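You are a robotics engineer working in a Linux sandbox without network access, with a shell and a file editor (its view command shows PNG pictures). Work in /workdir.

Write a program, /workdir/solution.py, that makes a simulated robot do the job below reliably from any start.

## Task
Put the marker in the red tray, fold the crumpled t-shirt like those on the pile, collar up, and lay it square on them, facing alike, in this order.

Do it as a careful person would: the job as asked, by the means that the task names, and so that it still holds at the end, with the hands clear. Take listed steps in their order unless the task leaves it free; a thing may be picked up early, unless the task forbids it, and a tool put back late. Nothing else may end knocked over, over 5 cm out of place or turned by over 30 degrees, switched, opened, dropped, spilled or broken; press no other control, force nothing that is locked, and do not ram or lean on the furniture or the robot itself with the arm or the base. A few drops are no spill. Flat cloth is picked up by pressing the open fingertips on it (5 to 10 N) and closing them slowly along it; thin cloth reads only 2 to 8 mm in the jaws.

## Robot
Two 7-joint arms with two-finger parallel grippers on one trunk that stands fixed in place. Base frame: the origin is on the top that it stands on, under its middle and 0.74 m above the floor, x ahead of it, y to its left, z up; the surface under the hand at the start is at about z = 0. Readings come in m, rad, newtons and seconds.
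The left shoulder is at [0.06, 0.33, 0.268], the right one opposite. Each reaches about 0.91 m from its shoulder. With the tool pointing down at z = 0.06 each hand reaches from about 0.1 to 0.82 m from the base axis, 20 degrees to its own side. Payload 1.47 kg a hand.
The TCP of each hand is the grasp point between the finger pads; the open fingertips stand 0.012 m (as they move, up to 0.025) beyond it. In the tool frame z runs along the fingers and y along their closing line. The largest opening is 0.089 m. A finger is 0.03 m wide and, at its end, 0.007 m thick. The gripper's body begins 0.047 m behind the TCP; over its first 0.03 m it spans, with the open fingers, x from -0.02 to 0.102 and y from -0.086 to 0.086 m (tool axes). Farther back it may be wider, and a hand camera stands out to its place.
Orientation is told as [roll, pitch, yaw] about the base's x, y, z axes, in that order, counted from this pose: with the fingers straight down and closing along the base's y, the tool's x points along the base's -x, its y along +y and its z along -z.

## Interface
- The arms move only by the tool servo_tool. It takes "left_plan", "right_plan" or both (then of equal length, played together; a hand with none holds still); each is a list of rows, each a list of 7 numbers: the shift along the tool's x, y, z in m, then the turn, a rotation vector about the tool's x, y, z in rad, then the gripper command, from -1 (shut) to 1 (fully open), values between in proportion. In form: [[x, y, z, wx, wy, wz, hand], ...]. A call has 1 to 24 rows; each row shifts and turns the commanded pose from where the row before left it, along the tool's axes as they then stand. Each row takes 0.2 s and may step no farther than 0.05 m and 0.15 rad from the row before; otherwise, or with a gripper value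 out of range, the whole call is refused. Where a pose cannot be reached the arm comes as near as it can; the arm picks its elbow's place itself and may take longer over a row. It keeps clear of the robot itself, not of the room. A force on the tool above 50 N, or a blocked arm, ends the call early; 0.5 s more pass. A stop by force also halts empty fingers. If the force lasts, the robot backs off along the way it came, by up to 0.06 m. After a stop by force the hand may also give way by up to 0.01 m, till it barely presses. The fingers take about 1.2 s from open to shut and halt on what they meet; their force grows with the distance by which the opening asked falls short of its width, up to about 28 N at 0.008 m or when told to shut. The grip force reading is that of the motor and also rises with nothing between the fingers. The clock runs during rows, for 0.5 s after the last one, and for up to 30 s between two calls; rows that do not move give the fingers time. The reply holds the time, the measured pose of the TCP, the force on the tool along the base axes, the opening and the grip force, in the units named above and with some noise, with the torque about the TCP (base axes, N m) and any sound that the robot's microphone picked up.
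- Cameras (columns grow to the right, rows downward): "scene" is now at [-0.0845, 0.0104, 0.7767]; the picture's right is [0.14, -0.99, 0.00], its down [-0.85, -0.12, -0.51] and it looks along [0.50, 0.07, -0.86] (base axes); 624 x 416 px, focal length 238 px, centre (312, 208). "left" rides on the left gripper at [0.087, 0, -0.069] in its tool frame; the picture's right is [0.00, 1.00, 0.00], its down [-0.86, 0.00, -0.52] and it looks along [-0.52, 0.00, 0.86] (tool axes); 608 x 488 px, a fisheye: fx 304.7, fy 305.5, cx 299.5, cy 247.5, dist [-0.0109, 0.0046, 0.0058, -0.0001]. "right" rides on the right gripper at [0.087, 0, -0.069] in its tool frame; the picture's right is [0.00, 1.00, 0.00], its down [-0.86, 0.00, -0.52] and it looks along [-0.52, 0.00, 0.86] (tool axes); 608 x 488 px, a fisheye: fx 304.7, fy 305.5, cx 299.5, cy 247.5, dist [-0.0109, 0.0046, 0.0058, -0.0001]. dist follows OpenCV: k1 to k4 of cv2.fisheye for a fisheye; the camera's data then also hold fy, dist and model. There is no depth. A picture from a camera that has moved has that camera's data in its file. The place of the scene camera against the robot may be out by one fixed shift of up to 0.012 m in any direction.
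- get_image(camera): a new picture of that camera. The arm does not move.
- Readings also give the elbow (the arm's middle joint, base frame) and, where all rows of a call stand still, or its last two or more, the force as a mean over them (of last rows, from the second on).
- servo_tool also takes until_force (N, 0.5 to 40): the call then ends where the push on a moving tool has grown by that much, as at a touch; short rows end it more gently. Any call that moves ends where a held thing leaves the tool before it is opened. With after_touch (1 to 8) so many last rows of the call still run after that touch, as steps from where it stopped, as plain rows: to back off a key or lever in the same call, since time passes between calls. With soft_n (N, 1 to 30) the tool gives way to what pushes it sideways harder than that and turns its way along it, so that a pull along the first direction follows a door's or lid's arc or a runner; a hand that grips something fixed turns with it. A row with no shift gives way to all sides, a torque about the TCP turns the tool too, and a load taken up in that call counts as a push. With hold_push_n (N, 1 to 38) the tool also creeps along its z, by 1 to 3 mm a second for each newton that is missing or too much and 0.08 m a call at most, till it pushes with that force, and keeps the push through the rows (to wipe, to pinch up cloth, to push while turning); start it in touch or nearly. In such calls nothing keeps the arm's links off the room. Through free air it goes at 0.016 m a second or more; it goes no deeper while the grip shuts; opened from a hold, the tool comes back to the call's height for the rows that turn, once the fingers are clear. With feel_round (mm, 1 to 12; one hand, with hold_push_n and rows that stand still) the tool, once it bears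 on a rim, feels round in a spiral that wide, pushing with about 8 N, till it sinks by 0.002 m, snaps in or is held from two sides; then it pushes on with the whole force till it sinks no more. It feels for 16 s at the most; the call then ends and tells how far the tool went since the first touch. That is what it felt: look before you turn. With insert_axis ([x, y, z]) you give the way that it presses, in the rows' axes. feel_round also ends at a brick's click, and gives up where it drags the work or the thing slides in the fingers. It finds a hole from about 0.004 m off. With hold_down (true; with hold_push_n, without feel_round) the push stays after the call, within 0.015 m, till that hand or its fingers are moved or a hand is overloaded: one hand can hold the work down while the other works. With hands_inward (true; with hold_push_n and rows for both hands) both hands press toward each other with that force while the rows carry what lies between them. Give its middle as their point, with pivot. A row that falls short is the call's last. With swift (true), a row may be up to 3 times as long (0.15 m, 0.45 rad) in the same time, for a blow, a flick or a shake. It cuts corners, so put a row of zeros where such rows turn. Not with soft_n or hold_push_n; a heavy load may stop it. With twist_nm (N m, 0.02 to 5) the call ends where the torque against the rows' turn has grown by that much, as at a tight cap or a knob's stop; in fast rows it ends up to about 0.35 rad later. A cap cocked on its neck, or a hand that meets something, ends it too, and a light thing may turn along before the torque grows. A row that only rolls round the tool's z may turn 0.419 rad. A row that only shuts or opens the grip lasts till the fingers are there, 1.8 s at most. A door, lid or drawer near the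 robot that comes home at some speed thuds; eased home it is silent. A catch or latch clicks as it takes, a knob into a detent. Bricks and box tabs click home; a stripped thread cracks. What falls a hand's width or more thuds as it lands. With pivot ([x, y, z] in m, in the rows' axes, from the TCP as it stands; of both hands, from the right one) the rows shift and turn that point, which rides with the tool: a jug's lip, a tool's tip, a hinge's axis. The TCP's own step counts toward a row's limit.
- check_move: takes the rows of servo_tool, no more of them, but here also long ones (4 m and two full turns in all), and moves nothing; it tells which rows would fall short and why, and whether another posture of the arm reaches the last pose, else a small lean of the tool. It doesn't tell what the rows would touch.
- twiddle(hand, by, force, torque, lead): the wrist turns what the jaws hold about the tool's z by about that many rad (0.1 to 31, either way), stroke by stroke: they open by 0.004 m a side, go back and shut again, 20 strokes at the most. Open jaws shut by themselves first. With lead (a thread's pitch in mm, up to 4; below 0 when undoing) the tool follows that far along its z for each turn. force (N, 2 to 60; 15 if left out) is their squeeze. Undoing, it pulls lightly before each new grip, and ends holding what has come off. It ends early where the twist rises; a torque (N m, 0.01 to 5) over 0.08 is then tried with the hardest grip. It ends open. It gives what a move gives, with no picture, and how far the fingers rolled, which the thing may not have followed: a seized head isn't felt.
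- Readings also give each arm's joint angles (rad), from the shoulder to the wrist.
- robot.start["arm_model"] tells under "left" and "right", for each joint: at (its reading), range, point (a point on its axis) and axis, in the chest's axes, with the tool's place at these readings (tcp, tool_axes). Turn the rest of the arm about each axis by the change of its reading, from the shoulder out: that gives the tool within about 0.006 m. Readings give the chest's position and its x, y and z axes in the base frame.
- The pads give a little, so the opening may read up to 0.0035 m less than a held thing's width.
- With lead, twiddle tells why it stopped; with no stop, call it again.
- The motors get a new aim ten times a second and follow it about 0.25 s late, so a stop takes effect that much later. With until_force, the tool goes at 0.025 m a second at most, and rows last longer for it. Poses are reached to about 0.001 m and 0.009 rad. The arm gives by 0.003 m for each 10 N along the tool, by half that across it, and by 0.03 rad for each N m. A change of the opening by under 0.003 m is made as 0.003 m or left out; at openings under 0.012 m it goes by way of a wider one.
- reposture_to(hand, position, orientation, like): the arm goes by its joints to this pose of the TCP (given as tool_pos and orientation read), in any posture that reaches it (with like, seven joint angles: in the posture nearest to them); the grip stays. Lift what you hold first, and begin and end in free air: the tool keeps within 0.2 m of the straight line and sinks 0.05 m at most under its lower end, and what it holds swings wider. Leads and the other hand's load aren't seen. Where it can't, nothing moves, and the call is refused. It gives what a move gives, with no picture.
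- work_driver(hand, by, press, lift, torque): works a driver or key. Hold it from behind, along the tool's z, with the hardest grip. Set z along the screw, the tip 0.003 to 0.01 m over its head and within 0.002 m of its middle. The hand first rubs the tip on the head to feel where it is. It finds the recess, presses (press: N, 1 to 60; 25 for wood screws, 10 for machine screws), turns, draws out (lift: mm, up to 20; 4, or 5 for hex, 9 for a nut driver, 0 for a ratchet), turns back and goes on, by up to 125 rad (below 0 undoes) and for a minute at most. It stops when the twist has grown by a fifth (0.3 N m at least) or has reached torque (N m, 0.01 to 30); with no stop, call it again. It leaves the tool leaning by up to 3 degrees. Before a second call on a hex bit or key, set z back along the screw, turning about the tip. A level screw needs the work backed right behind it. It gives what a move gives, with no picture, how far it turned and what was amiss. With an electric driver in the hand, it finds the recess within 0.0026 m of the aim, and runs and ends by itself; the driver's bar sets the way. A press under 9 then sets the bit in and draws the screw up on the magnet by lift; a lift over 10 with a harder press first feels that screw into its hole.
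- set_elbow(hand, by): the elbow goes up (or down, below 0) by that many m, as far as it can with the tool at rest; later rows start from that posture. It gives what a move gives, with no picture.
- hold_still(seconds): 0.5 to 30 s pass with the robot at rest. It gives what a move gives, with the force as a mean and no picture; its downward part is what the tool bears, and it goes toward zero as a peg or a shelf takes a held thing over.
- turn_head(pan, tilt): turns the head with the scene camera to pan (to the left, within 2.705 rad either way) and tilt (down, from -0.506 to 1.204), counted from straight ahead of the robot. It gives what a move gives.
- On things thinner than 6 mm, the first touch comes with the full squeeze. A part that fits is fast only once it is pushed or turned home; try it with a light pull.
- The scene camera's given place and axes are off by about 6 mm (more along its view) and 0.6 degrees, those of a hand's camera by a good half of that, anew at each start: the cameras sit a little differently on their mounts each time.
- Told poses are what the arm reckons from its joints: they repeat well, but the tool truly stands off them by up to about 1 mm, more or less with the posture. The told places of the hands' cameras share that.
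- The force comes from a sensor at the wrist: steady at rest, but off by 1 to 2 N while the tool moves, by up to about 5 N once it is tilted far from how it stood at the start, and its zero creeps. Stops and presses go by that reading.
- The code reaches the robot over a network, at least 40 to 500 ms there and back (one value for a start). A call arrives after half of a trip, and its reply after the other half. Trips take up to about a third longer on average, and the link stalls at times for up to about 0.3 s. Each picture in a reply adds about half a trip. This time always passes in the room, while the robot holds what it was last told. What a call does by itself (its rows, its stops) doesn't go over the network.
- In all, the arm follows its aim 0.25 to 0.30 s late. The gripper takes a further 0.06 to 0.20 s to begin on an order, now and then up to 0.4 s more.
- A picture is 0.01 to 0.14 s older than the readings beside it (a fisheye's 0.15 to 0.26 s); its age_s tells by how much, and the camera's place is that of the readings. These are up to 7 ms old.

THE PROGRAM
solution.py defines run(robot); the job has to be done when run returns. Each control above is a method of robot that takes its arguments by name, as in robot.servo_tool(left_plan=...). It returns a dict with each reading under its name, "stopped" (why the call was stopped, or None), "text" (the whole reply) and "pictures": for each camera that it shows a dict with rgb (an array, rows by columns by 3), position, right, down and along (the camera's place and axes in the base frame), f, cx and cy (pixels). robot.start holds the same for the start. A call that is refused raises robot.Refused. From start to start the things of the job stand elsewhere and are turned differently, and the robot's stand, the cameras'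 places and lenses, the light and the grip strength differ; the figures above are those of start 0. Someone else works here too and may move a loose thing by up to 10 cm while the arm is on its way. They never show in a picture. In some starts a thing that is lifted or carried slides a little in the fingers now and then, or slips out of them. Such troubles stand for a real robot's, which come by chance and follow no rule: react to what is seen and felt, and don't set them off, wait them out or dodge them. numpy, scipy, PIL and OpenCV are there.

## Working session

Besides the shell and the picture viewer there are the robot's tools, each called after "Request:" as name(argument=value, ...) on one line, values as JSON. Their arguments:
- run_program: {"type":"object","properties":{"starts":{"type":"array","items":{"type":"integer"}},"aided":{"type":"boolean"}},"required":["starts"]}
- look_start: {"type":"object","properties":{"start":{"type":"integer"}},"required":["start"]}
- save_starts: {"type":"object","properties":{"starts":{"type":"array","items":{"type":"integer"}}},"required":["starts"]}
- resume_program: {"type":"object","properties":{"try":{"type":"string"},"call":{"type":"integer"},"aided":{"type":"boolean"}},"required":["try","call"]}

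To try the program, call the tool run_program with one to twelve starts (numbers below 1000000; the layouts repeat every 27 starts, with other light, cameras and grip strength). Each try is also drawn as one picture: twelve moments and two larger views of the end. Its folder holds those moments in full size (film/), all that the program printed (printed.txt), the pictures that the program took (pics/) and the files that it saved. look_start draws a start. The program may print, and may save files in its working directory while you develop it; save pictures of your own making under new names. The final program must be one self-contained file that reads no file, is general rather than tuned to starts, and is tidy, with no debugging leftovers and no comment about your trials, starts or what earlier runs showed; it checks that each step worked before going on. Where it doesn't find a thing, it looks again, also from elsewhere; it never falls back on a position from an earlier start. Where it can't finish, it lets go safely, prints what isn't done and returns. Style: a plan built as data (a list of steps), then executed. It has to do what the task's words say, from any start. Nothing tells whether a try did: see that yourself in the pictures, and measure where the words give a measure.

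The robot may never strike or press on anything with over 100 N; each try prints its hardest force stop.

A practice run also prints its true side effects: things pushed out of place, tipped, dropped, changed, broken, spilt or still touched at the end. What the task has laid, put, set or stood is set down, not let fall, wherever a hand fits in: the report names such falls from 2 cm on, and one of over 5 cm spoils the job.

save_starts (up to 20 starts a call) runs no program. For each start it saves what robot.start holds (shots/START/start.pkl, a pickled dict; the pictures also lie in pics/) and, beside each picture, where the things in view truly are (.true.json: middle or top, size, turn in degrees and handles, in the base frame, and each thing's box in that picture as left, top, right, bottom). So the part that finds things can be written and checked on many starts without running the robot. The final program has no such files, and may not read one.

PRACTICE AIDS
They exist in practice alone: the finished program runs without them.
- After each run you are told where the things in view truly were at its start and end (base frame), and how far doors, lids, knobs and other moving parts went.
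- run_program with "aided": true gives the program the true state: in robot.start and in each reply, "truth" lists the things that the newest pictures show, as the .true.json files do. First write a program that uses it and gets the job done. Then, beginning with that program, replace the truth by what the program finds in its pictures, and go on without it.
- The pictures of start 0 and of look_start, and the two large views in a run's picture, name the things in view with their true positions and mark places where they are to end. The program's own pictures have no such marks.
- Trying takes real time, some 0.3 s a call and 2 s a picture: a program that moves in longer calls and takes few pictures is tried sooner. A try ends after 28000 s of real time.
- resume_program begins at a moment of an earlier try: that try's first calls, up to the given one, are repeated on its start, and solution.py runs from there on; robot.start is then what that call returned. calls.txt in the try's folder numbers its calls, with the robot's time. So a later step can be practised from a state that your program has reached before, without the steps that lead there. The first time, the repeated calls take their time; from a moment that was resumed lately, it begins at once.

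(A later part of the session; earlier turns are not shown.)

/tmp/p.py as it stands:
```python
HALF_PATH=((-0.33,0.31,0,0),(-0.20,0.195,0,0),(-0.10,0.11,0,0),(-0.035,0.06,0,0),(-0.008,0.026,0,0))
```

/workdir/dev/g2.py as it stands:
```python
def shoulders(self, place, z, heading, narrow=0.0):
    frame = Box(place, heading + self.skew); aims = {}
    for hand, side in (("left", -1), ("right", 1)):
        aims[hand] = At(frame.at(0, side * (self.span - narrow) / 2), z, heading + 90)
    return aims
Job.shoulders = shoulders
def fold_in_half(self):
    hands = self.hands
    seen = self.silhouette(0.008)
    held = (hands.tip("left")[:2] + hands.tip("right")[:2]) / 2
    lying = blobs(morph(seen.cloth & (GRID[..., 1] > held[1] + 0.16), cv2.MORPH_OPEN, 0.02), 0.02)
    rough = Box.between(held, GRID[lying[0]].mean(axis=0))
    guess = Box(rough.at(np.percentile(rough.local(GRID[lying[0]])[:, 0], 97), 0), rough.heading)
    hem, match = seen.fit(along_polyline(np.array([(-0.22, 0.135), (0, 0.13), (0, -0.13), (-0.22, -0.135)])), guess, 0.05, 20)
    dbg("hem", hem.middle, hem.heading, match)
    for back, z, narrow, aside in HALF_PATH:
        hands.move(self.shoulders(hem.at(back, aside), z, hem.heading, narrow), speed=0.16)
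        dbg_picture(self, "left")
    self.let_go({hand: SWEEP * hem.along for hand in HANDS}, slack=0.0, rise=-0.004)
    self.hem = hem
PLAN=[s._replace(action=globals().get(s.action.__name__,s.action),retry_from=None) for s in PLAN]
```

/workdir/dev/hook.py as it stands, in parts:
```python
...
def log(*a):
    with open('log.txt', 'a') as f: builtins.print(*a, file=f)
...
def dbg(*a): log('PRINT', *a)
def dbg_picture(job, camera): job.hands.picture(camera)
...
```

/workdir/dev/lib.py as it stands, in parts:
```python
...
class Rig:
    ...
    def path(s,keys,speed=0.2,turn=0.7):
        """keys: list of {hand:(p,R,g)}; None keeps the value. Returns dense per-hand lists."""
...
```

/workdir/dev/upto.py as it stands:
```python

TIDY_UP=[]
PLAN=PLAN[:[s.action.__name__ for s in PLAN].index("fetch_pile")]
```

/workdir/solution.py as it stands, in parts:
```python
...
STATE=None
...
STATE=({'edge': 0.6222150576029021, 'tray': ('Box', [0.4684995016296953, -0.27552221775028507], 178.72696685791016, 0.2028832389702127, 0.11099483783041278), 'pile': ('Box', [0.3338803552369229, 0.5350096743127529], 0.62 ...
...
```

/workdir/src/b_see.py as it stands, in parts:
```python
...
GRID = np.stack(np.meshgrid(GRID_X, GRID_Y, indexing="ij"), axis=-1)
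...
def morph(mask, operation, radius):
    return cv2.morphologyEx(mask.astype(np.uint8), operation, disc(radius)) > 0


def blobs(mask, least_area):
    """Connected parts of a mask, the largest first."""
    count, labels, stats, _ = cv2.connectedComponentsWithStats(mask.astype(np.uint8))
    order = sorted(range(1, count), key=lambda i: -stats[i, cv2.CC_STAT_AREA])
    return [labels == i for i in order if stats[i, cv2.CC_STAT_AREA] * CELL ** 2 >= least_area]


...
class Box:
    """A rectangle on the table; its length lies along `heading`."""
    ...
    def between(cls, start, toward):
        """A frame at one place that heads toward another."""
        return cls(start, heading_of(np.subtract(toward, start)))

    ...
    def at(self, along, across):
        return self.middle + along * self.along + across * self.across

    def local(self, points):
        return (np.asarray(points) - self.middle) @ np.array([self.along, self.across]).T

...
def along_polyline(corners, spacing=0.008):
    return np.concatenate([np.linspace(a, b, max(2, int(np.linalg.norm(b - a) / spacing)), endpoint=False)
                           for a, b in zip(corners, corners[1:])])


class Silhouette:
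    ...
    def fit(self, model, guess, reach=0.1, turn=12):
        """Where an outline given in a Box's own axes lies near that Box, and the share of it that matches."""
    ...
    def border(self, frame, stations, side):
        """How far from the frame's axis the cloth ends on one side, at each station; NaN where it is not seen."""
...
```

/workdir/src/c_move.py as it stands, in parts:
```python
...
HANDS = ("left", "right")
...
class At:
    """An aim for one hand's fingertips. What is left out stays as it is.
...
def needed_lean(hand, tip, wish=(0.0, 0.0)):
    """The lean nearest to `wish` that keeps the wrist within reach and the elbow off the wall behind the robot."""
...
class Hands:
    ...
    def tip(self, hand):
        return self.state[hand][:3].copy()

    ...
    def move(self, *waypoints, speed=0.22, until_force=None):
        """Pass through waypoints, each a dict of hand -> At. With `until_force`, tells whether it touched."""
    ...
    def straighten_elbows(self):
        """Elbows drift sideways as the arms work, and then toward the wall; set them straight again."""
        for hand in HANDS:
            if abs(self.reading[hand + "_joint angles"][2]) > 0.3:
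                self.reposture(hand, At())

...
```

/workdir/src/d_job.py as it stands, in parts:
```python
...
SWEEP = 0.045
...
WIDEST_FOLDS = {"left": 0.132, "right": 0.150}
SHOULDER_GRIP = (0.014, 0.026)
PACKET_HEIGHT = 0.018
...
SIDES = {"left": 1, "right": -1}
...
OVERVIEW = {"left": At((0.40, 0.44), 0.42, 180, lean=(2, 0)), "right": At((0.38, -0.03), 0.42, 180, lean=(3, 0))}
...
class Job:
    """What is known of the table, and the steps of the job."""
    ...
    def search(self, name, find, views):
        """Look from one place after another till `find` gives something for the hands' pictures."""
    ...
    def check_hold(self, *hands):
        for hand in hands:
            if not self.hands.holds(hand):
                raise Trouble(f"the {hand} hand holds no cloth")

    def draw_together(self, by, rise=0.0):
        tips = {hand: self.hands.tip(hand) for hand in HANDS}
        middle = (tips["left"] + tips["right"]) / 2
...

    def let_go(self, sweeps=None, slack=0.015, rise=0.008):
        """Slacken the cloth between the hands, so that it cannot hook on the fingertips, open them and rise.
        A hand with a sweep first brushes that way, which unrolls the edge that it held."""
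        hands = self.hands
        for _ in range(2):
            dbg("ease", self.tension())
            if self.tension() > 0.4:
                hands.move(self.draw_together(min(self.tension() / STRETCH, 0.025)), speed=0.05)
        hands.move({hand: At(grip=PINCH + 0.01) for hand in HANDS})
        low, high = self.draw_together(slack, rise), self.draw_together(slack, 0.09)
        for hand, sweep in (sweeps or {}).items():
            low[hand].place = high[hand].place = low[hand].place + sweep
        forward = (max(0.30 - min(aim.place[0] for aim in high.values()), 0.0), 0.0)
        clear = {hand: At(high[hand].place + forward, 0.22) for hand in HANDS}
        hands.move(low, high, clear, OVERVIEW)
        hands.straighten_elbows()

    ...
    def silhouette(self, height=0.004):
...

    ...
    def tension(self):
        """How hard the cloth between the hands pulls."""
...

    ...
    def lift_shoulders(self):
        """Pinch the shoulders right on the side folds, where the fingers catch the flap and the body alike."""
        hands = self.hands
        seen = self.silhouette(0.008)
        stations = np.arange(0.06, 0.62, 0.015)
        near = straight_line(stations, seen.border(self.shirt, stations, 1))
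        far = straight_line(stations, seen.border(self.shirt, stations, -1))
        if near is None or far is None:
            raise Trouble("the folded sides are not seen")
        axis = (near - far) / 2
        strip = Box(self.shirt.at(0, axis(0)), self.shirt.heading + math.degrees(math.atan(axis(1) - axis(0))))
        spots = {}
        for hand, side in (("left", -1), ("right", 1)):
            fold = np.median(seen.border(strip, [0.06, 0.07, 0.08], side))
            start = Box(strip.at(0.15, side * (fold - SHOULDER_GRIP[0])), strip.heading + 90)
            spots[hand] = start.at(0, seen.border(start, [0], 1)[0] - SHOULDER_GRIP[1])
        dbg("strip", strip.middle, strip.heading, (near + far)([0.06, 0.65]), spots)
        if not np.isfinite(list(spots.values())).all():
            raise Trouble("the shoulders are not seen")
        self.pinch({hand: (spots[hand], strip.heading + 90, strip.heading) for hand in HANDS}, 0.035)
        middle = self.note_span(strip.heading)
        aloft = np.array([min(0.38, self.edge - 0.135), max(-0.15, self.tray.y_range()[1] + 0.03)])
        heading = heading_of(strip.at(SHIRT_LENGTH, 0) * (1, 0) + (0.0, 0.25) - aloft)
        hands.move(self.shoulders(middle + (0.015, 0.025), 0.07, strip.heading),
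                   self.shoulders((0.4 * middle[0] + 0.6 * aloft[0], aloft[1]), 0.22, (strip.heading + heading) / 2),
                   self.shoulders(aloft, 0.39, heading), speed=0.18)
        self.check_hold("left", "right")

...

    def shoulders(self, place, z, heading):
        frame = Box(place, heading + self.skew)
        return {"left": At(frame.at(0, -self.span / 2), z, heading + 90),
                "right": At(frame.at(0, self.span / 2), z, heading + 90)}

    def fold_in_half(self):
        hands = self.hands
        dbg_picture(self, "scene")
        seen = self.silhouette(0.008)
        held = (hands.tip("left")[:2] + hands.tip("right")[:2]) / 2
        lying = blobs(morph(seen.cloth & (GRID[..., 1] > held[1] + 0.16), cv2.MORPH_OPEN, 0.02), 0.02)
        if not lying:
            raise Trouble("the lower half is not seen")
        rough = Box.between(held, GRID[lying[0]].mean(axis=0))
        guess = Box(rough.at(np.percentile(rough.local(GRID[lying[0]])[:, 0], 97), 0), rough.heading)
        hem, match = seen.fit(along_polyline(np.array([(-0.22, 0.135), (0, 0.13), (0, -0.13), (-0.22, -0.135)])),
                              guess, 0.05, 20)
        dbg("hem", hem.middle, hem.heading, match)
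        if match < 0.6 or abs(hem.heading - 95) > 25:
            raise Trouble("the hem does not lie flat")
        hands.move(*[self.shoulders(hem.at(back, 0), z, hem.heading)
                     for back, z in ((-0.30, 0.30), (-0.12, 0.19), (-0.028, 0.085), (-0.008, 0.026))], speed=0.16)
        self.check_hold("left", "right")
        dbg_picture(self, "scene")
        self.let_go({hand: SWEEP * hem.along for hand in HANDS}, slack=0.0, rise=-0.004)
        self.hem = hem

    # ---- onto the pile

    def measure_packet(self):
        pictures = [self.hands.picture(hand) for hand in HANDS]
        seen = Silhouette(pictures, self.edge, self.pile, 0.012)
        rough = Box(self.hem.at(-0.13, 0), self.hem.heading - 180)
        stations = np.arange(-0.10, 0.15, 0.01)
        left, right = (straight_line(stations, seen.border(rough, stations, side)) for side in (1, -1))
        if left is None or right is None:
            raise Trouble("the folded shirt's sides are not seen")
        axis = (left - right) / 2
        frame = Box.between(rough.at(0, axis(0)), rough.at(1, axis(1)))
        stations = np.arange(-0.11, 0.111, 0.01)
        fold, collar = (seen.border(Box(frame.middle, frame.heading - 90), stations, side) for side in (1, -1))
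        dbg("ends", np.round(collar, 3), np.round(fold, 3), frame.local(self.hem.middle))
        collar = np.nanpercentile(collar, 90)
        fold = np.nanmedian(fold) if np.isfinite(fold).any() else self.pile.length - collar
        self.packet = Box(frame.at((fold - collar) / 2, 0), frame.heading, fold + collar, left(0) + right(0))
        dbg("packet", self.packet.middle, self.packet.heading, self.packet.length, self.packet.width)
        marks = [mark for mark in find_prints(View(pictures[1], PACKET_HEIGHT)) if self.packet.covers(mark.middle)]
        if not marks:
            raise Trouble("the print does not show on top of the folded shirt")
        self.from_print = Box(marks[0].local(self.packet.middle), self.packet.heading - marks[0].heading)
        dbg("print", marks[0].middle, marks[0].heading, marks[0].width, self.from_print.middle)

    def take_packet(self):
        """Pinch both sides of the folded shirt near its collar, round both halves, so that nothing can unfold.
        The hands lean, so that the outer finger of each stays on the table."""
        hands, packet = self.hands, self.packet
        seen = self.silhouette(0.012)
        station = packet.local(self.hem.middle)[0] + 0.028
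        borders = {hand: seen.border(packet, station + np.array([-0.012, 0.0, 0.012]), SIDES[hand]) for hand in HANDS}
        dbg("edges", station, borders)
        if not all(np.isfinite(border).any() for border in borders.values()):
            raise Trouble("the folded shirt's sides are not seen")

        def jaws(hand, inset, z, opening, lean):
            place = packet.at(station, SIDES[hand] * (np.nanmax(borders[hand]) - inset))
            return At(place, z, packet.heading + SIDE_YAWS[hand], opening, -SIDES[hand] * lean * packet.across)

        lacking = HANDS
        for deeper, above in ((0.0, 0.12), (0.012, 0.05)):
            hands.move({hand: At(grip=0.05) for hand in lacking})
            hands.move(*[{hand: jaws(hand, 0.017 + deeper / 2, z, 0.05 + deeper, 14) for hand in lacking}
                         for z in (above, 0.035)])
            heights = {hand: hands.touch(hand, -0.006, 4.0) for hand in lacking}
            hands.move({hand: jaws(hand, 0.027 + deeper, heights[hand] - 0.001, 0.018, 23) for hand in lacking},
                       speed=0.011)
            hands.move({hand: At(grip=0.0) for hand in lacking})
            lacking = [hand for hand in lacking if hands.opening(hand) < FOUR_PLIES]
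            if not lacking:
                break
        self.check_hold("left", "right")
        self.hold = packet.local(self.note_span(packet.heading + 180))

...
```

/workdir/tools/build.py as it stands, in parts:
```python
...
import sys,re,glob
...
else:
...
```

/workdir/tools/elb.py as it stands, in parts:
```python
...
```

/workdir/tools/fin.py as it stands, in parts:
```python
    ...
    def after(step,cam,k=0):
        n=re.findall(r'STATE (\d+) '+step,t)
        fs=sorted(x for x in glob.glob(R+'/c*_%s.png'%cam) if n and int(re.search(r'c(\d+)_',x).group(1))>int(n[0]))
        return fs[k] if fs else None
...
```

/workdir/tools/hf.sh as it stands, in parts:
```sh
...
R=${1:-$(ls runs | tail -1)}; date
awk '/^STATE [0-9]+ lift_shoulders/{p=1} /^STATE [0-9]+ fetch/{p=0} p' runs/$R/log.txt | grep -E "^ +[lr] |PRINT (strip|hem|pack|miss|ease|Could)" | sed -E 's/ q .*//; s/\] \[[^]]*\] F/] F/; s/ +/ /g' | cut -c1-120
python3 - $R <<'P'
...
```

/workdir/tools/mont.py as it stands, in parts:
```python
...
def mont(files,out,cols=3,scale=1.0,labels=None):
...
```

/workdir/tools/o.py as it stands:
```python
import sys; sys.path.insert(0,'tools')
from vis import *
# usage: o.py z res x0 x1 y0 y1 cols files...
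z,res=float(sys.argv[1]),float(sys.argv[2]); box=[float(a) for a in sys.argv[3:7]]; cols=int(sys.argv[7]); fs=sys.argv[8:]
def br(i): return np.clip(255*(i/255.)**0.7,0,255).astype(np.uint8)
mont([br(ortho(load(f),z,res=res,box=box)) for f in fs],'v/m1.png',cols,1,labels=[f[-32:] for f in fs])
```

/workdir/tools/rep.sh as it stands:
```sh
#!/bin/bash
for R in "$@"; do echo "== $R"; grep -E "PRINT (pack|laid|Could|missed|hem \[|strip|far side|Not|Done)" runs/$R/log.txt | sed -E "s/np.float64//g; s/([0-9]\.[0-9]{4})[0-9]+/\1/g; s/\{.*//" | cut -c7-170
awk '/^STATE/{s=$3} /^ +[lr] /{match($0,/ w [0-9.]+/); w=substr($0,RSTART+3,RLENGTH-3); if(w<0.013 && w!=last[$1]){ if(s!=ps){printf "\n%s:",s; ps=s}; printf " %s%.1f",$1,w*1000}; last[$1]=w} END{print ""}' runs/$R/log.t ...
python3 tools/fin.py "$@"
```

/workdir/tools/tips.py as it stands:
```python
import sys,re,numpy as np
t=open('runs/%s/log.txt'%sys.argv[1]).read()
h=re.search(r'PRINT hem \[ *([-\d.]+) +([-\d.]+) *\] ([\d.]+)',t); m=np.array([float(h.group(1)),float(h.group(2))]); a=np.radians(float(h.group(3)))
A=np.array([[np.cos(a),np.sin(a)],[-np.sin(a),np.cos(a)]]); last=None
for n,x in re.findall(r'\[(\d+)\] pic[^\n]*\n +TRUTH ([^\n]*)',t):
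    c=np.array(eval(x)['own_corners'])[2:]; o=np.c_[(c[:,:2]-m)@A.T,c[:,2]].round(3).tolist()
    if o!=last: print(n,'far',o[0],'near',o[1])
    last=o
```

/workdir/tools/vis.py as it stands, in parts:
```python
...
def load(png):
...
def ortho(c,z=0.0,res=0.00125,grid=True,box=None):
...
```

Request:
resume_program(try="027_start224", call=65, aided=true)

```text
start 224: the program ran to its end; ended at 165 s after 25 calls; force stops 0; side effects: none; picture: runs/033_start224/film.png
truly, at the start (base frame, m): marker middle [0.555, 0.329, 0.01], turned 90.0 degrees; red tray top [0.474, -0.277, 0.004], turned 89.0 degrees; blue work t-shirt middle [0.402, 0.104, 0.02], its own corners (two of the hem, then the upper outer ends) [[0.478, -0.149, 0.01], [0.417, 0.045, 0.001], [0.383, 0.145, 0.02], [0.412, -0.161, 0.006]], the middle of its top edge [0.374, 0.058, 0.002], 25% lying open; red tray middle [0.474, -0.277, 0.013], turned 89.0 degrees; folded blue t-shirt middle [0.327, 0.539, 0.029], turned 91.0 degrees; folded blue t-shirt middle [0.321, 0.533, 0.01], turned 89.0 degrees
truly, at the end (base frame, m): marker middle [0.472, -0.275, 0.014], turned -180.0 degrees; red tray top [0.474, -0.277, 0.004], turned 89.0 degrees; blue work t-shirt middle [0.354, 0.078, 0.015], its own corners (two of the hem, then the upper outer ends) [[0.265, 0.224, 0.007], [0.364, 0.231, 0.01], [0.474, 0.109, 0.009], [0.285, 0.078, 0.038]], the middle of its top edge [0.341, 0.249, 0.013], 25% lying open; folded blue t-shirt middle [0.326, 0.539, 0.029], turned 91.0 degrees
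Done: the marker is in the tray, and the shirt lies folded on the pile.
```

```bash
cd /workdir && cat > tools/h2.sh <<'E'
#!/bin/bash
R=${1:-$(ls runs | tail -1)}; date; python3 tools/tips.py $R
grep -E "PRINT (strip|hem|pack|miss|ease|Could)" runs/$R/log.txt | sed -E "s/np.float64//g; s/([0-9]\.[0-9]{4})[0-9]+/\1/g" | cut -c1-150
awk '/^STATE/{s=$3} /^ +[lr] /{match($0,/ w [0-9.]+/); w=substr($0,RSTART+3,RLENGTH-3); if(w<0.013 && w!=last[$1]){ if(s!=ps){printf "\n%s:",s; ps=s}; printf " %s%.1f",$1,w*1000}; last[$1]=w} END{print ""}' runs/$R/log.txt | tr '\n' ';'
python3 - $R <<'P'
import sys,glob,re; sys.path.insert(0,'tools')
from vis import *
R='runs/'+sys.argv[1]; t=open(R+'/log.txt').read()
def after(step,cam):
    n=int(re.findall(r'STATE (\d+) '+step,t)[0]); return sorted(x for x in glob.glob(R+'/c*_%s.png'%cam) if int(re.search(r'c(\d+)_',x).group(1))>n)
def br(i): return np.clip(255*(i/255.)**0.7,0,255).astype(np.uint8)
fs=after('fold_in_half','left')[1:-1]
ims=[cv2.resize(br(cv2.imread(f)[:400]),(456,300),interpolation=cv2.INTER_AREA) for f in fs[-5:-1]]
ims.append(br(ortho(load(after('measure_packet','left')[0]),0.018,res=0.0011,box=[0.19,0.52,-0.17,0.332]))[:300,:456])
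ims.append(br(ortho(load(after('measure_packet','right')[0]),0.018,res=0.0011,box=[0.19,0.52,-0.17,0.332]))[:300,:456])
ims=[cv2.copyMakeBorder(i,0,300-i.shape[0],0,456-i.shape[1],cv2.BORDER_CONSTANT) for i in ims]
mont(ims,'v/a.png',3,1)
P
E
chmod +x tools/h2.sh; tools/h2.sh
```

```text
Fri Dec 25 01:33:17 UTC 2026
66 far [-0.217, 0.102, 0.018] near [-0.232, 0.175, 0.005]
73 far [-0.316, -0.089, 0.212] near [-0.348, 0.102, 0.294]
74 far [-0.316, -0.088, 0.212] near [-0.347, 0.102, 0.294]
76 far [-0.309, -0.1, 0.134] near [-0.342, 0.087, 0.183]
78 far [-0.156, -0.12, 0.029] near [-0.23, 0.081, 0.079]
80 far [-0.148, -0.117, 0.012] near [-0.185, 0.077, 0.043]
82 far [-0.126, -0.123, 0.009] near [-0.138, 0.074, 0.038]
84 far [-0.114, -0.123, 0.008] near [-0.118, 0.07, 0.037]
89 far [-0.113, -0.123, 0.009] near [-0.122, 0.069, 0.038]
PRINT strip [ 0.2583 -0.1657] 82.2888 [0.2645 0.2635] {'left': array([ 0.3804, -0.1288]), 'right': array([ 0.1485, -0.0974])}
PRINT hem [0.3388 0.2069] 96.7946 1.0
PRINT ease 0.7774
PRINT ease -0.1835
PRINT packet [0.3554 0.0889] -84.6970 0.3318 0.2685
;lift_shoulders: l5.1 r4.1 l4.4 r3.7;
```

View /workdir/v/a.png

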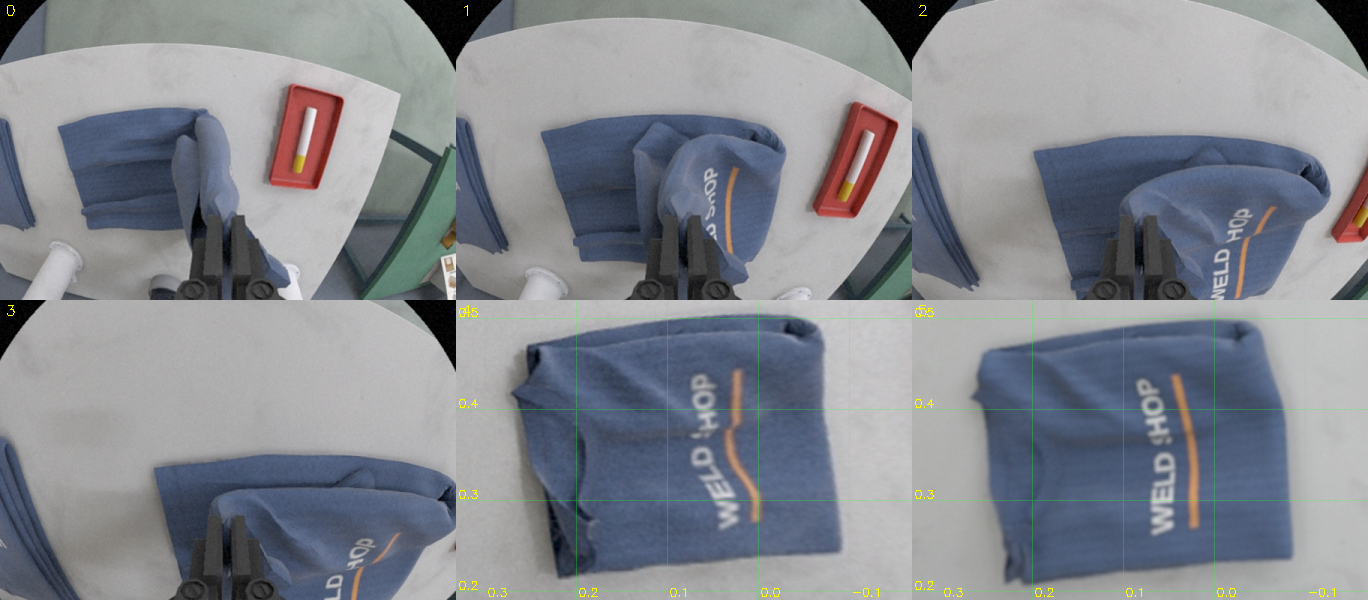

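```bash
cd /workdir && python3 - <<'E'
s=open('dev/g2.py').read()
s=s.replace('''    for back, z, narrow, aside in HALF_PATH:
        hands.move(self.shoulders(hem.at(back, aside), z, hem.heading, narrow), speed=0.16)
        dbg_picture(self, "left")
    self.let_go({hand: SWEEP * hem.along for hand in HANDS}, slack=0.0, rise=-0.004)
''','''    for part in HALF_PATH:
        hands.move(*[self.shoulders(hem.at(back, aside), z, hem.heading, narrow) for back, z, narrow, aside in part], speed=0.16)
        dbg_picture(self, "left")
    release(self, hem)
''').replace('PLAN=[s._','''def release(self, hem):
    hands = self.hands
    dbg("ease", self.tension())
    hands.move({hand: At(grip=0.05) for hand in HANDS})
    dbg_picture(self, "left")
    hands.move({hand: At(hands.tip(hand)[:2] + SWEEP * hem.along, 0.02) for hand in HANDS})
    dbg_picture(self, "left")
    hands.move({hand: At(z=0.12) for hand in HANDS}, OVERVIEW)
PLAN=[s._''')
open('dev/g2.py','w').write(s)
E
echo 'HALF_PATH=(((-0.33,0.31,0,0),(-0.20,0.195,0,0),(-0.11,0.125,0,0),(-0.02,0.085,0,0)),((-0.008,0.03,0,0),))' > /tmp/p.py
python3 tools/build.py 027_start224 65 dev/g2.py dev/upto.py /tmp/p.py && sed -i 's/fs\[-5:-1\]/fs[-4:]/' tools/h2.sh
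```

```text
(no output)
```

Request:
resume_program(try="027_start224", call=65, aided=true)

```text
start 224: the program ran to its end; ended at 164 s after 20 calls; force stops 0; side effects: none; picture: runs/034_start224/film.png
truly, at the start (base frame, m): marker middle [0.555, 0.329, 0.01], turned 90.0 degrees; red tray top [0.474, -0.277, 0.004], turned 89.0 degrees; blue work t-shirt middle [0.402, 0.104, 0.02], its own corners (two of the hem, then the upper outer ends) [[0.478, -0.149, 0.01], [0.417, 0.045, 0.001], [0.383, 0.145, 0.02], [0.412, -0.161, 0.006]], the middle of its top edge [0.374, 0.058, 0.002], 25% lying open; red tray middle [0.474, -0.277, 0.013], turned 89.0 degrees; folded blue t-shirt middle [0.327, 0.539, 0.029], turned 91.0 degrees; folded blue t-shirt middle [0.321, 0.533, 0.01], turned 89.0 degrees
truly, at the end (base frame, m): marker middle [0.472, -0.275, 0.014], turned -180.0 degrees; red tray top [0.474, -0.277, 0.004], turned 89.0 degrees; blue work t-shirt middle [0.357, 0.075, 0.015], its own corners (two of the hem, then the upper outer ends) [[0.264, 0.208, 0.007], [0.368, 0.212, 0.01], [0.482, 0.08, 0.009], [0.266, 0.095, 0.037]], the middle of its top edge [0.351, 0.207, 0.034], 26% lying open; folded blue t-shirt middle [0.326, 0.539, 0.029], turned 91.0 degrees
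Done: the marker is in the tray, and the shirt lies folded on the pile.
```

```bash
cd /workdir && tools/h2.sh
```

```text
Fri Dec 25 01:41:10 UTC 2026
66 far [-0.219, 0.101, 0.018] near [-0.235, 0.174, 0.005]
73 far [-0.315, -0.084, 0.21] near [-0.343, 0.103, 0.28]
74 far [-0.317, -0.084, 0.21] near [-0.345, 0.104, 0.28]
76 far [-0.141, -0.128, 0.01] near [-0.107, 0.091, 0.039]
78 far [-0.14, -0.127, 0.008] near [-0.103, 0.088, 0.035]
80 far [-0.14, -0.127, 0.008] near [-0.104, 0.086, 0.036]
82 far [-0.14, -0.127, 0.009] near [-0.103, 0.087, 0.036]
84 far [-0.14, -0.127, 0.009] near [-0.104, 0.086, 0.037]
PRINT strip [ 0.2578 -0.1656] 82.2552 [0.2652 0.2639] {'left': array([ 0.381 , -0.1279]), 'right': array([ 0.149 , -0.0974])}
PRINT hem [0.3417 0.2071] 95.7137 1.0
PRINT ease 0.2641
PRINT packet [0.3544 0.0755] -83.7880 0.3216 0.2708
;lift_shoulders: l4.8 r6.5 l4.4 r3.1;
```

View /workdir/v/a.png

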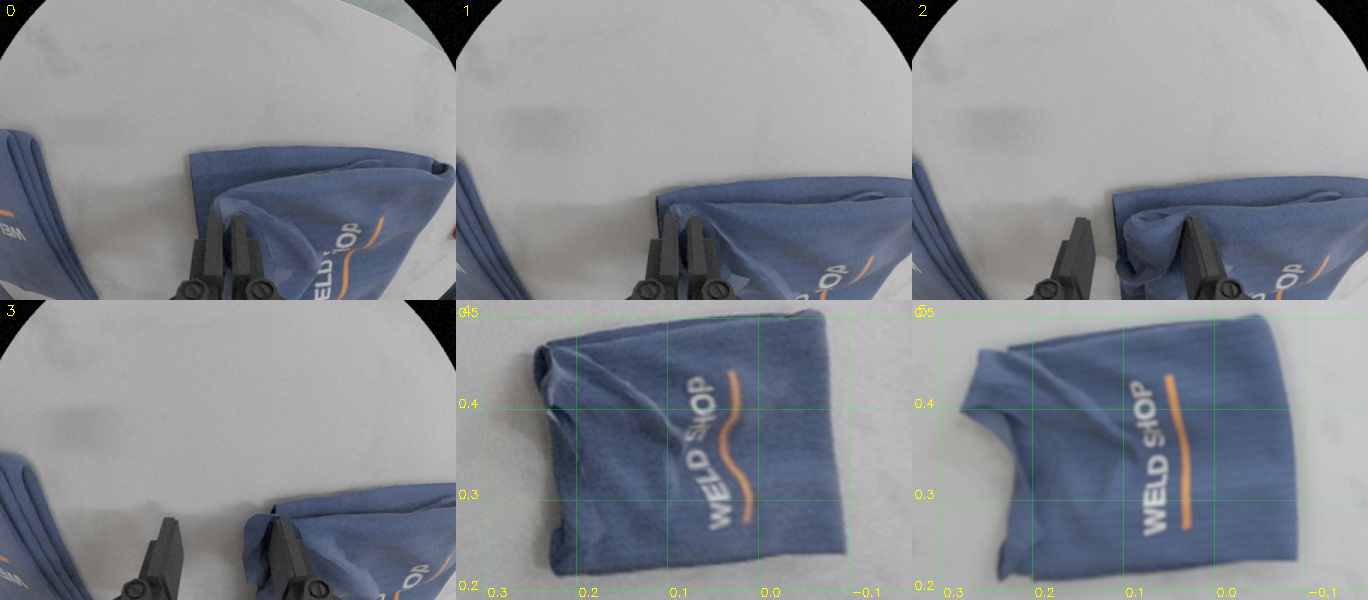

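```bash
cd /workdir && cat > /tmp/p.py <<'E'
SHOULDER_GRIP = (0.033, 0.031)
HALF_PATH=(((-0.30,0.30,0,0),(-0.12,0.18,-0.015,0),(-0.028,0.085,-0.04,0)),((-0.008,0.03,-0.04,0),))
E
python3 tools/build.py 027_start224 65 dev/g2.py dev/upto.py /tmp/p.py
```

```text
(no output)
```

Request:
resume_program(try="027_start224", call=65, aided=true)

```text
start 224: the program ran to its end; ended at 163 s after 20 calls; force stops 0; side effects: none; picture: runs/035_start224/film.png
truly, at the start (base frame, m): marker middle [0.555, 0.329, 0.01], turned 90.0 degrees; red tray top [0.474, -0.277, 0.004], turned 89.0 degrees; blue work t-shirt middle [0.402, 0.104, 0.02], its own corners (two of the hem, then the upper outer ends) [[0.478, -0.149, 0.01], [0.417, 0.045, 0.001], [0.383, 0.145, 0.02], [0.412, -0.161, 0.006]], the middle of its top edge [0.374, 0.058, 0.002], 25% lying open; red tray middle [0.474, -0.277, 0.013], turned 89.0 degrees; folded blue t-shirt middle [0.327, 0.539, 0.029], turned 91.0 degrees; folded blue t-shirt middle [0.321, 0.533, 0.01], turned 89.0 degrees
truly, at the end (base frame, m): marker middle [0.472, -0.275, 0.014], turned -180.0 degrees; red tray top [0.474, -0.277, 0.004], turned 89.0 degrees; blue work t-shirt middle [0.352, 0.066, 0.015], its own corners (two of the hem, then the upper outer ends) [[0.266, 0.211, 0.007], [0.371, 0.213, 0.01], [0.483, 0.086, 0.009], [0.281, 0.104, 0.014]], the middle of its top edge [0.318, 0.224, 0.003], 26% lying open; folded blue t-shirt middle [0.326, 0.539, 0.029], turned 91.0 degrees
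Done: the marker is in the tray, and the shirt lies folded on the pile.
```

```bash
cd /workdir && tools/h2.sh
```

```text
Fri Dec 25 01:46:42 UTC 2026
66 far [-0.216, 0.108, 0.018] near [-0.23, 0.182, 0.005]
73 far [-0.297, -0.091, 0.207] near [-0.362, 0.084, 0.308]
74 far [-0.299, -0.091, 0.206] near [-0.362, 0.084, 0.308]
76 far [-0.142, -0.124, 0.008] near [-0.109, 0.073, 0.019]
78 far [-0.137, -0.124, 0.008] near [-0.101, 0.073, 0.014]
80 far [-0.138, -0.124, 0.008] near [-0.102, 0.071, 0.014]
82 far [-0.137, -0.124, 0.008] near [-0.1, 0.074, 0.014]
84 far [-0.136, -0.123, 0.009] near [-0.094, 0.075, 0.014]
PRINT strip [ 0.2583 -0.1657] 82.2888 [0.2645 0.2635] {'left': array([ 0.3611, -0.1292]), 'right': array([ 0.1671, -0.1019])}
PRINT hem [0.3444 0.2061] 96.9430 1.0
PRINT ease 0.5488
PRINT packet [0.3457 0.0805] -83.6935 0.3402 0.2924
;lift_shoulders: l2.7 r2.4 l2.4;
```

View /workdir/v/a.png

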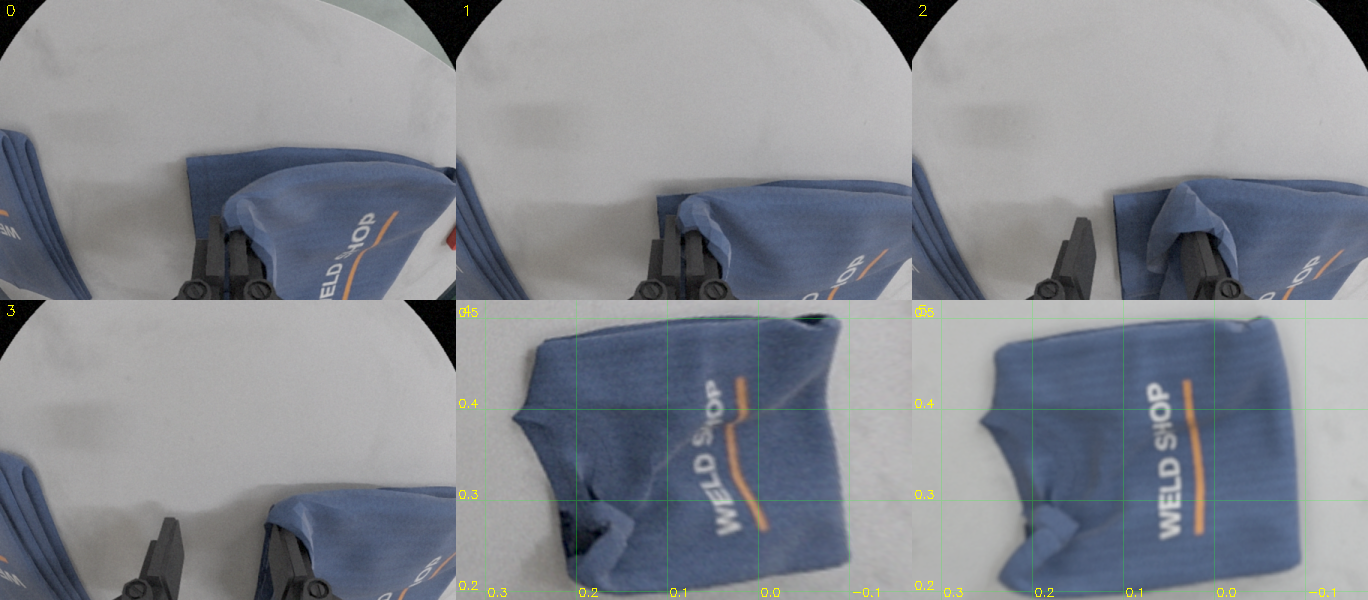

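```bash
cd /workdir && cat > dev/g3.py <<'E'
def shoulders(self, place, z, heading, wider=0.0, back=0.0):
    frame, aims = Box(place, heading + self.skew), {}
    for hand, side in SIDES.items():
        spot = frame.at(0, -side * (self.span + wider) / 2)
        aims[hand] = At(spot, z, heading + 90, lean=needed_lean(hand, np.array([*spot, z]), -back * frame.along))
    return aims
Job.shoulders = shoulders
def fold_in_half(self):
    hands = self.hands
    seen = self.silhouette(0.008)
    held = (hands.tip("left")[:2] + hands.tip("right")[:2]) / 2
    lying = blobs(morph(seen.cloth & (GRID[..., 1] > held[1] + 0.16), cv2.MORPH_OPEN, 0.02), 0.02)
    rough = Box.between(held, GRID[lying[0]].mean(axis=0))
    guess = Box(rough.at(np.percentile(rough.local(GRID[lying[0]])[:, 0], 97), 0), rough.heading)
    hem, match = seen.fit(along_polyline(np.array([(-0.22, 0.135), (0, 0.13), (0, -0.13), (-0.22, -0.135)])), guess, 0.05, 20)
    dbg("hem", hem.middle, hem.heading, match)
    hands.move(*[self.shoulders(hem.at(back, 0), z, hem.heading, wider, lean) for back, z, wider, lean in HALF_PATH], speed=0.16)
    dbg_picture(self, "left")
    hands.move({hand: At(grip=HALF_OPEN) for hand in HANDS})
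    for back, z, wider, lean in OUT_PATH:
        hands.move(self.shoulders(hem.at(back, 0), z, hem.heading, wider, lean), speed=0.12)
        dbg_picture(self, "left")
    hands.move({hand: At(z=0.2) for hand in HANDS}, OVERVIEW)
    self.hem = hem
PLAN=[s._replace(action=globals().get(s.action.__name__,s.action),retry_from=None) for s in PLAN]
E
cat > /tmp/p.py <<'E'
SHOULDER_GRIP = (0.033, 0.031)
HALF_PATH=((-0.30,0.30,0,0),(-0.12,0.18,0.01,15),(-0.028,0.085,0.022,20),(-0.012,0.028,0.022,20))
HALF_OPEN=0.03
OUT_PATH=((0.025,0.024,0.022,20),(0.055,0.024,0.022,15),(0.085,0.035,0.022,12))
E
python3 tools/build.py 027_start224 65 dev/g3.py dev/upto.py /tmp/p.py
```

```text
(no output)
```

Request:
resume_program(try="027_start224", call=65, aided=true)

```text
start 224: the program ran to its end; ended at 167 s after 21 calls; force stops 0; side effects: none; picture: runs/036_start224/film.png
truly, at the start (base frame, m): marker middle [0.555, 0.329, 0.01], turned 90.0 degrees; red tray top [0.474, -0.277, 0.004], turned 89.0 degrees; blue work t-shirt middle [0.402, 0.104, 0.02], its own corners (two of the hem, then the upper outer ends) [[0.478, -0.149, 0.01], [0.417, 0.045, 0.001], [0.383, 0.145, 0.02], [0.412, -0.161, 0.006]], the middle of its top edge [0.374, 0.058, 0.002], 25% lying open; red tray middle [0.474, -0.277, 0.013], turned 89.0 degrees; folded blue t-shirt middle [0.327, 0.539, 0.029], turned 91.0 degrees; folded blue t-shirt middle [0.321, 0.533, 0.01], turned 89.0 degrees
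truly, at the end (base frame, m): marker middle [0.472, -0.275, 0.014], turned -180.0 degrees; red tray top [0.474, -0.277, 0.004], turned 89.0 degrees; blue work t-shirt middle [0.327, 0.1, 0.015], its own corners (two of the hem, then the upper outer ends) [[0.266, 0.26, 0.006], [0.374, 0.243, 0.01], [0.446, 0.094, 0.011], [0.27, 0.134, 0.02]], the middle of its top edge [0.324, 0.254, 0.016], 28% lying open; folded blue t-shirt middle [0.326, 0.539, 0.029], turned 91.0 degrees
Done: the marker is in the tray, and the shirt lies folded on the pile.
```

```bash
cd /workdir && tools/h2.sh
```

```text
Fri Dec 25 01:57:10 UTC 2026
66 far [-0.219, 0.107, 0.018] near [-0.233, 0.181, 0.005]
73 far [-0.31, -0.081, 0.205] near [-0.364, 0.085, 0.302]
74 far [-0.31, -0.08, 0.205] near [-0.364, 0.085, 0.3]
76 far [-0.15, -0.109, 0.012] near [-0.127, 0.061, 0.021]
79 far [-0.149, -0.109, 0.012] near [-0.123, 0.062, 0.021]
81 far [-0.142, -0.101, 0.012] near [-0.098, 0.071, 0.021]
83 far [-0.13, -0.09, 0.012] near [-0.07, 0.079, 0.021]
85 far [-0.13, -0.089, 0.011] near [-0.067, 0.08, 0.02]
PRINT strip [ 0.2583 -0.1657] 82.2888 [0.2645 0.2635] {'left': array([ 0.3611, -0.1292]), 'right': array([ 0.1671, -0.1019])}
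PRINT hem [0.3407 0.2107] 97.5446 1.0
PRINT packet [0.3236 0.1131] -91.9260 0.3338 0.3022
;lift_shoulders: l2.7 r4.1 r2.7;fold_in_half: r3.1;
```

View /workdir/v/a.png

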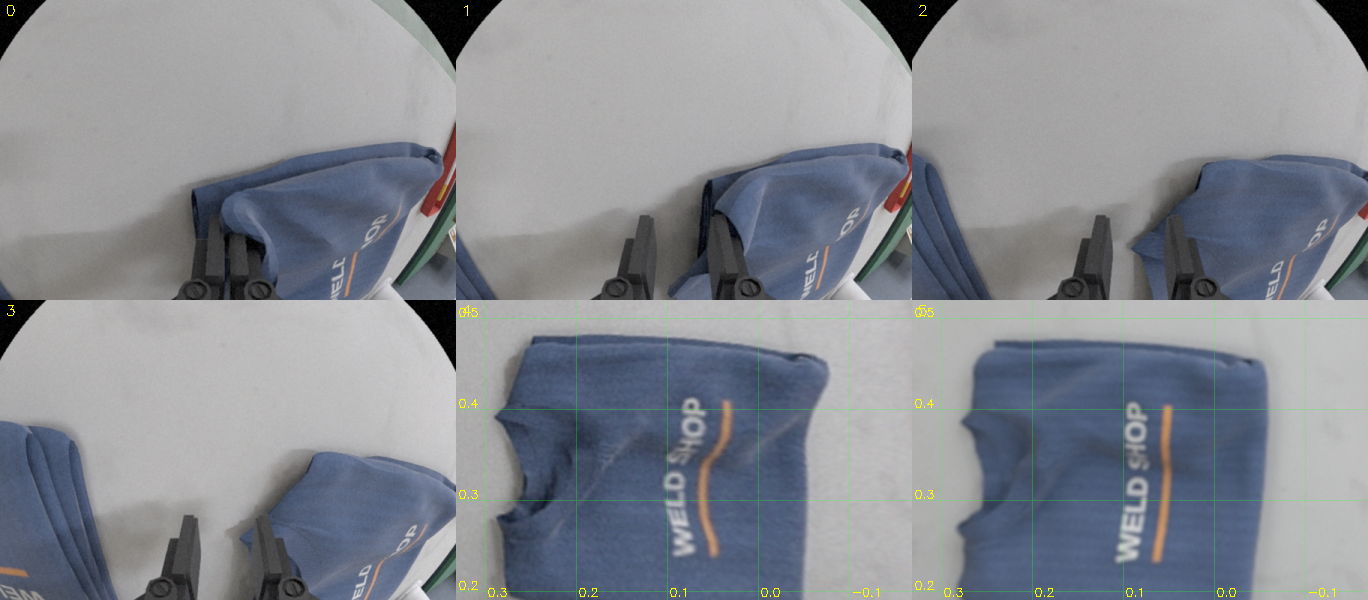

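```bash
cd /workdir && R=036_start224; awk '/^STATE [0-9]+ fold_in_half/{p=1} p' runs/$R/log.txt | grep -E "^ +r " | sed -E 's/ q .*//; s/ +/ /g' | cut -c1-120; python3 tools/o.py 0.018 0.0009 0.12 0.52 -0.12 0.34 2 runs/$R/c085_left.png runs/$R/c086_right.png
```

```text
 r [0.2323, 0.1937, 0.0507] [20.0, -0.0, -173.0] F [0.2, -0.7, 0.5] w 0.0031
 r [0.2321, 0.1932, 0.0508] [20.0, -0.0, -173.0] F [0.2, -0.4, 0.3] w 0.0299
 r [0.2269, 0.2296, 0.0463] [20.0, -0.0, -173.0] F [0.4, -0.6, 0.5] w 0.0303
 r [0.2229, 0.2577, 0.0475] [15.0, -0.0, -173.0] F [0.3, -0.9, 0.1] w 0.0303
 r [0.2196, 0.2865, 0.0588] [12.0, -0.0, -173.0] F [0.6, -0.7, -0.2] w 0.0303
 r [0.3806, -0.0314, 0.4437] [0.0, 3.0, 180.0] F [0.2, -0.7, 0.1] w 0.0299
```

View /workdir/v/m1.png

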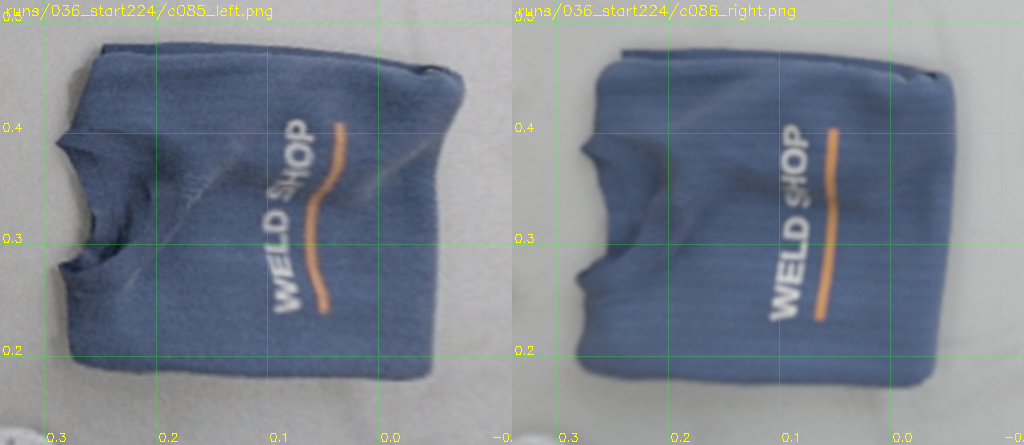

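```bash
cd /workdir && cp src/d_job.py dev/d_job_v9.txt && python3 - <<'E'
s=open('src/d_job.py').read()
def rep(a,b):
    global s
    assert s.count(a)==1,(s.count(a),a); s=s.replace(a,b)
rep('SHOULDER_GRIP = (0.014, 0.026)','SHOULDER_GRIP = (0.033, 0.031)')
rep('''"""Pinch the shoulders right on the side folds, where the fingers catch the flap and the body alike."""''',
    '''"""Pinch the side flaps at the shoulders, so that the sleeves hang inward and the collar stays straight."""''')
rep('''    def shoulders(self, place, z, heading):
        frame = Box(place, heading + self.skew)
        return {"left": At(frame.at(0, -self.span / 2), z, heading + 90),
                "right": At(frame.at(0, self.span / 2), z, heading + 90)}
''','''    def shoulders(self, place, z, heading, pitch=0.0):
        """Aims for the hands that hold the shoulders; the fingers lean away from the hem by `pitch`."""
        frame, aims = Box(place, heading + self.skew), {}
        for hand, side in SIDES.items():
            spot = frame.at(0, -side * self.span / 2)
            aims[hand] = At(spot, z, heading + 90, lean=needed_lean(hand, np.array([*spot, z]), -pitch * frame.along))
        return aims
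''')
rep('''        hands.move(*[self.shoulders(hem.at(back, 0), z, hem.heading)
                     for back, z in ((-0.30, 0.30), (-0.12, 0.19), (-0.028, 0.085), (-0.008, 0.026))], speed=0.16)
        self.check_hold("left", "right")
        dbg_picture(self, "scene")
        self.let_go({hand: SWEEP * hem.along for hand in HANDS}, slack=0.0, rise=-0.004)
        self.hem = hem
''','''
        def along_hem(*path):
            return [self.shoulders(hem.at(ahead, 0), z, hem.heading, pitch) for ahead, z, pitch in path]

        self.span += 0.004
        hands.move(*along_hem((-0.30, 0.30, 0), (-0.12, 0.18, 15), (-0.028, 0.085, 20), (-0.012, 0.028, 20)), speed=0.16)
        self.check_hold("left", "right")
        hands.move({hand: At(grip=0.03) for hand in HANDS})
        hands.move(*along_hem((0.025, 0.026, 20), (0.05, 0.05, 18), (0.08, 0.085, 12)), speed=0.12)
        dbg_picture(self, "right")
        hands.move(*along_hem((0.04, 0.22, 0)), OVERVIEW)
        hands.straighten_elbows()
        self.hem = hem
''')
rep('''    def let_go(self, sweeps=None, slack=0.015, rise=0.008):''','''    def let_go(self, sweeps=None):''')
rep('''self.draw_together(slack, rise), self.draw_together(slack, 0.09)''','''self.draw_together(0.015, 0.008), self.draw_together(0.015, 0.09)''')
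rep('''        station = packet.local(self.hem.middle)[0] + 0.028
''','''        ends = seen.border(Box(packet.middle, packet.heading + 90), [-0.115, -0.105, 0.105, 0.115], 1)
        station = packet.local(self.hem.middle)[0] + 0.028
        dbg("station", station, ends)
        if np.isfinite(ends).any():
            station = np.clip(station, 0.028 - np.nanmin(ends), 0.04 - np.nanmin(ends))
''')
open('src/d_job.py','w').write(s)
E
echo 'TIDY_UP=[]' > /tmp/p.py; python3 tools/build.py 027_start224 65 /tmp/p.py
```

```text
(no output)
```

Request:
resume_program(try="027_start224", call=65, aided=true)

```text
start 224: the program ran to its end; ended at 164 s after 15 calls; force stops 0; side effects: none; picture: runs/037_start224/film.png
truly, at the start (base frame, m): marker middle [0.555, 0.329, 0.01], turned 90.0 degrees; red tray top [0.474, -0.277, 0.004], turned 89.0 degrees; blue work t-shirt middle [0.402, 0.104, 0.02], its own corners (two of the hem, then the upper outer ends) [[0.478, -0.149, 0.01], [0.417, 0.045, 0.001], [0.383, 0.145, 0.02], [0.412, -0.161, 0.006]], the middle of its top edge [0.374, 0.058, 0.002], 25% lying open; red tray middle [0.474, -0.277, 0.013], turned 89.0 degrees; folded blue t-shirt middle [0.327, 0.539, 0.029], turned 91.0 degrees; folded blue t-shirt middle [0.321, 0.533, 0.01], turned 89.0 degrees
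truly, at the end (base frame, m): marker middle [0.472, -0.275, 0.014], turned -180.0 degrees; red tray top [0.474, -0.277, 0.004], turned 89.0 degrees; blue work t-shirt middle [0.361, 0.062, 0.016], its own corners (two of the hem, then the upper outer ends) [[0.267, 0.207, 0.007], [0.373, 0.21, 0.01], [0.47, 0.082, 0.01], [0.28, 0.083, 0.012]], the middle of its top edge [0.325, 0.22, 0.016], 26% lying open; folded blue t-shirt middle [0.326, 0.539, 0.029], turned 91.0 degrees; folded blue t-shirt middle [0.321, 0.533, 0.01], turned 89.0 degrees
Could not fold the shirt in half: a move was stopped: stopped in row 4 (left hand): the arm was blocked (arm near the other arm); the commanded pose is now the measured one.
Not done: fold the shirt in half; measure the folded shirt; draw the pile within reach; take hold of the folded shirt; lift it; lay it on the pile; see that it lies square.
```

```bash
cd /workdir; R=$(ls runs | tail -1); python3 tools/tips.py $R | head -5; grep "PRINT station" runs/$R/log.txt; tools/rep.sh $R
```

```text
66 far [-0.216, 0.111, 0.018] near [-0.23, 0.185, 0.005]
73 far [-0.329, -0.044, 0.208] near [-0.363, 0.087, 0.308]
74 far [-0.331, -0.045, 0.207] near [-0.364, 0.087, 0.308]
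75 far [-0.329, -0.044, 0.207] near [-0.363, 0.087, 0.307]
== 037_start224
strip [ 0.2583 -0.1657] 82.2888 [0.2645 0.2635] 
hem [0.3465 0.2072] 97.1465 1.0
Could not fold the shirt in half: a move was stopped: stopped in row 4 (left hand): the arm was blocked (arm near the other arm); the commanded pose is now the meas
Not done: fold the shirt in half; measure the folded shirt; draw the pile within reach; take hold of the folded shirt; lift it; lay it on the pile; see that it lies
;lift_shoulders: l4.1 r3.7 l3.7 r2.7;
037_start224 {}
```

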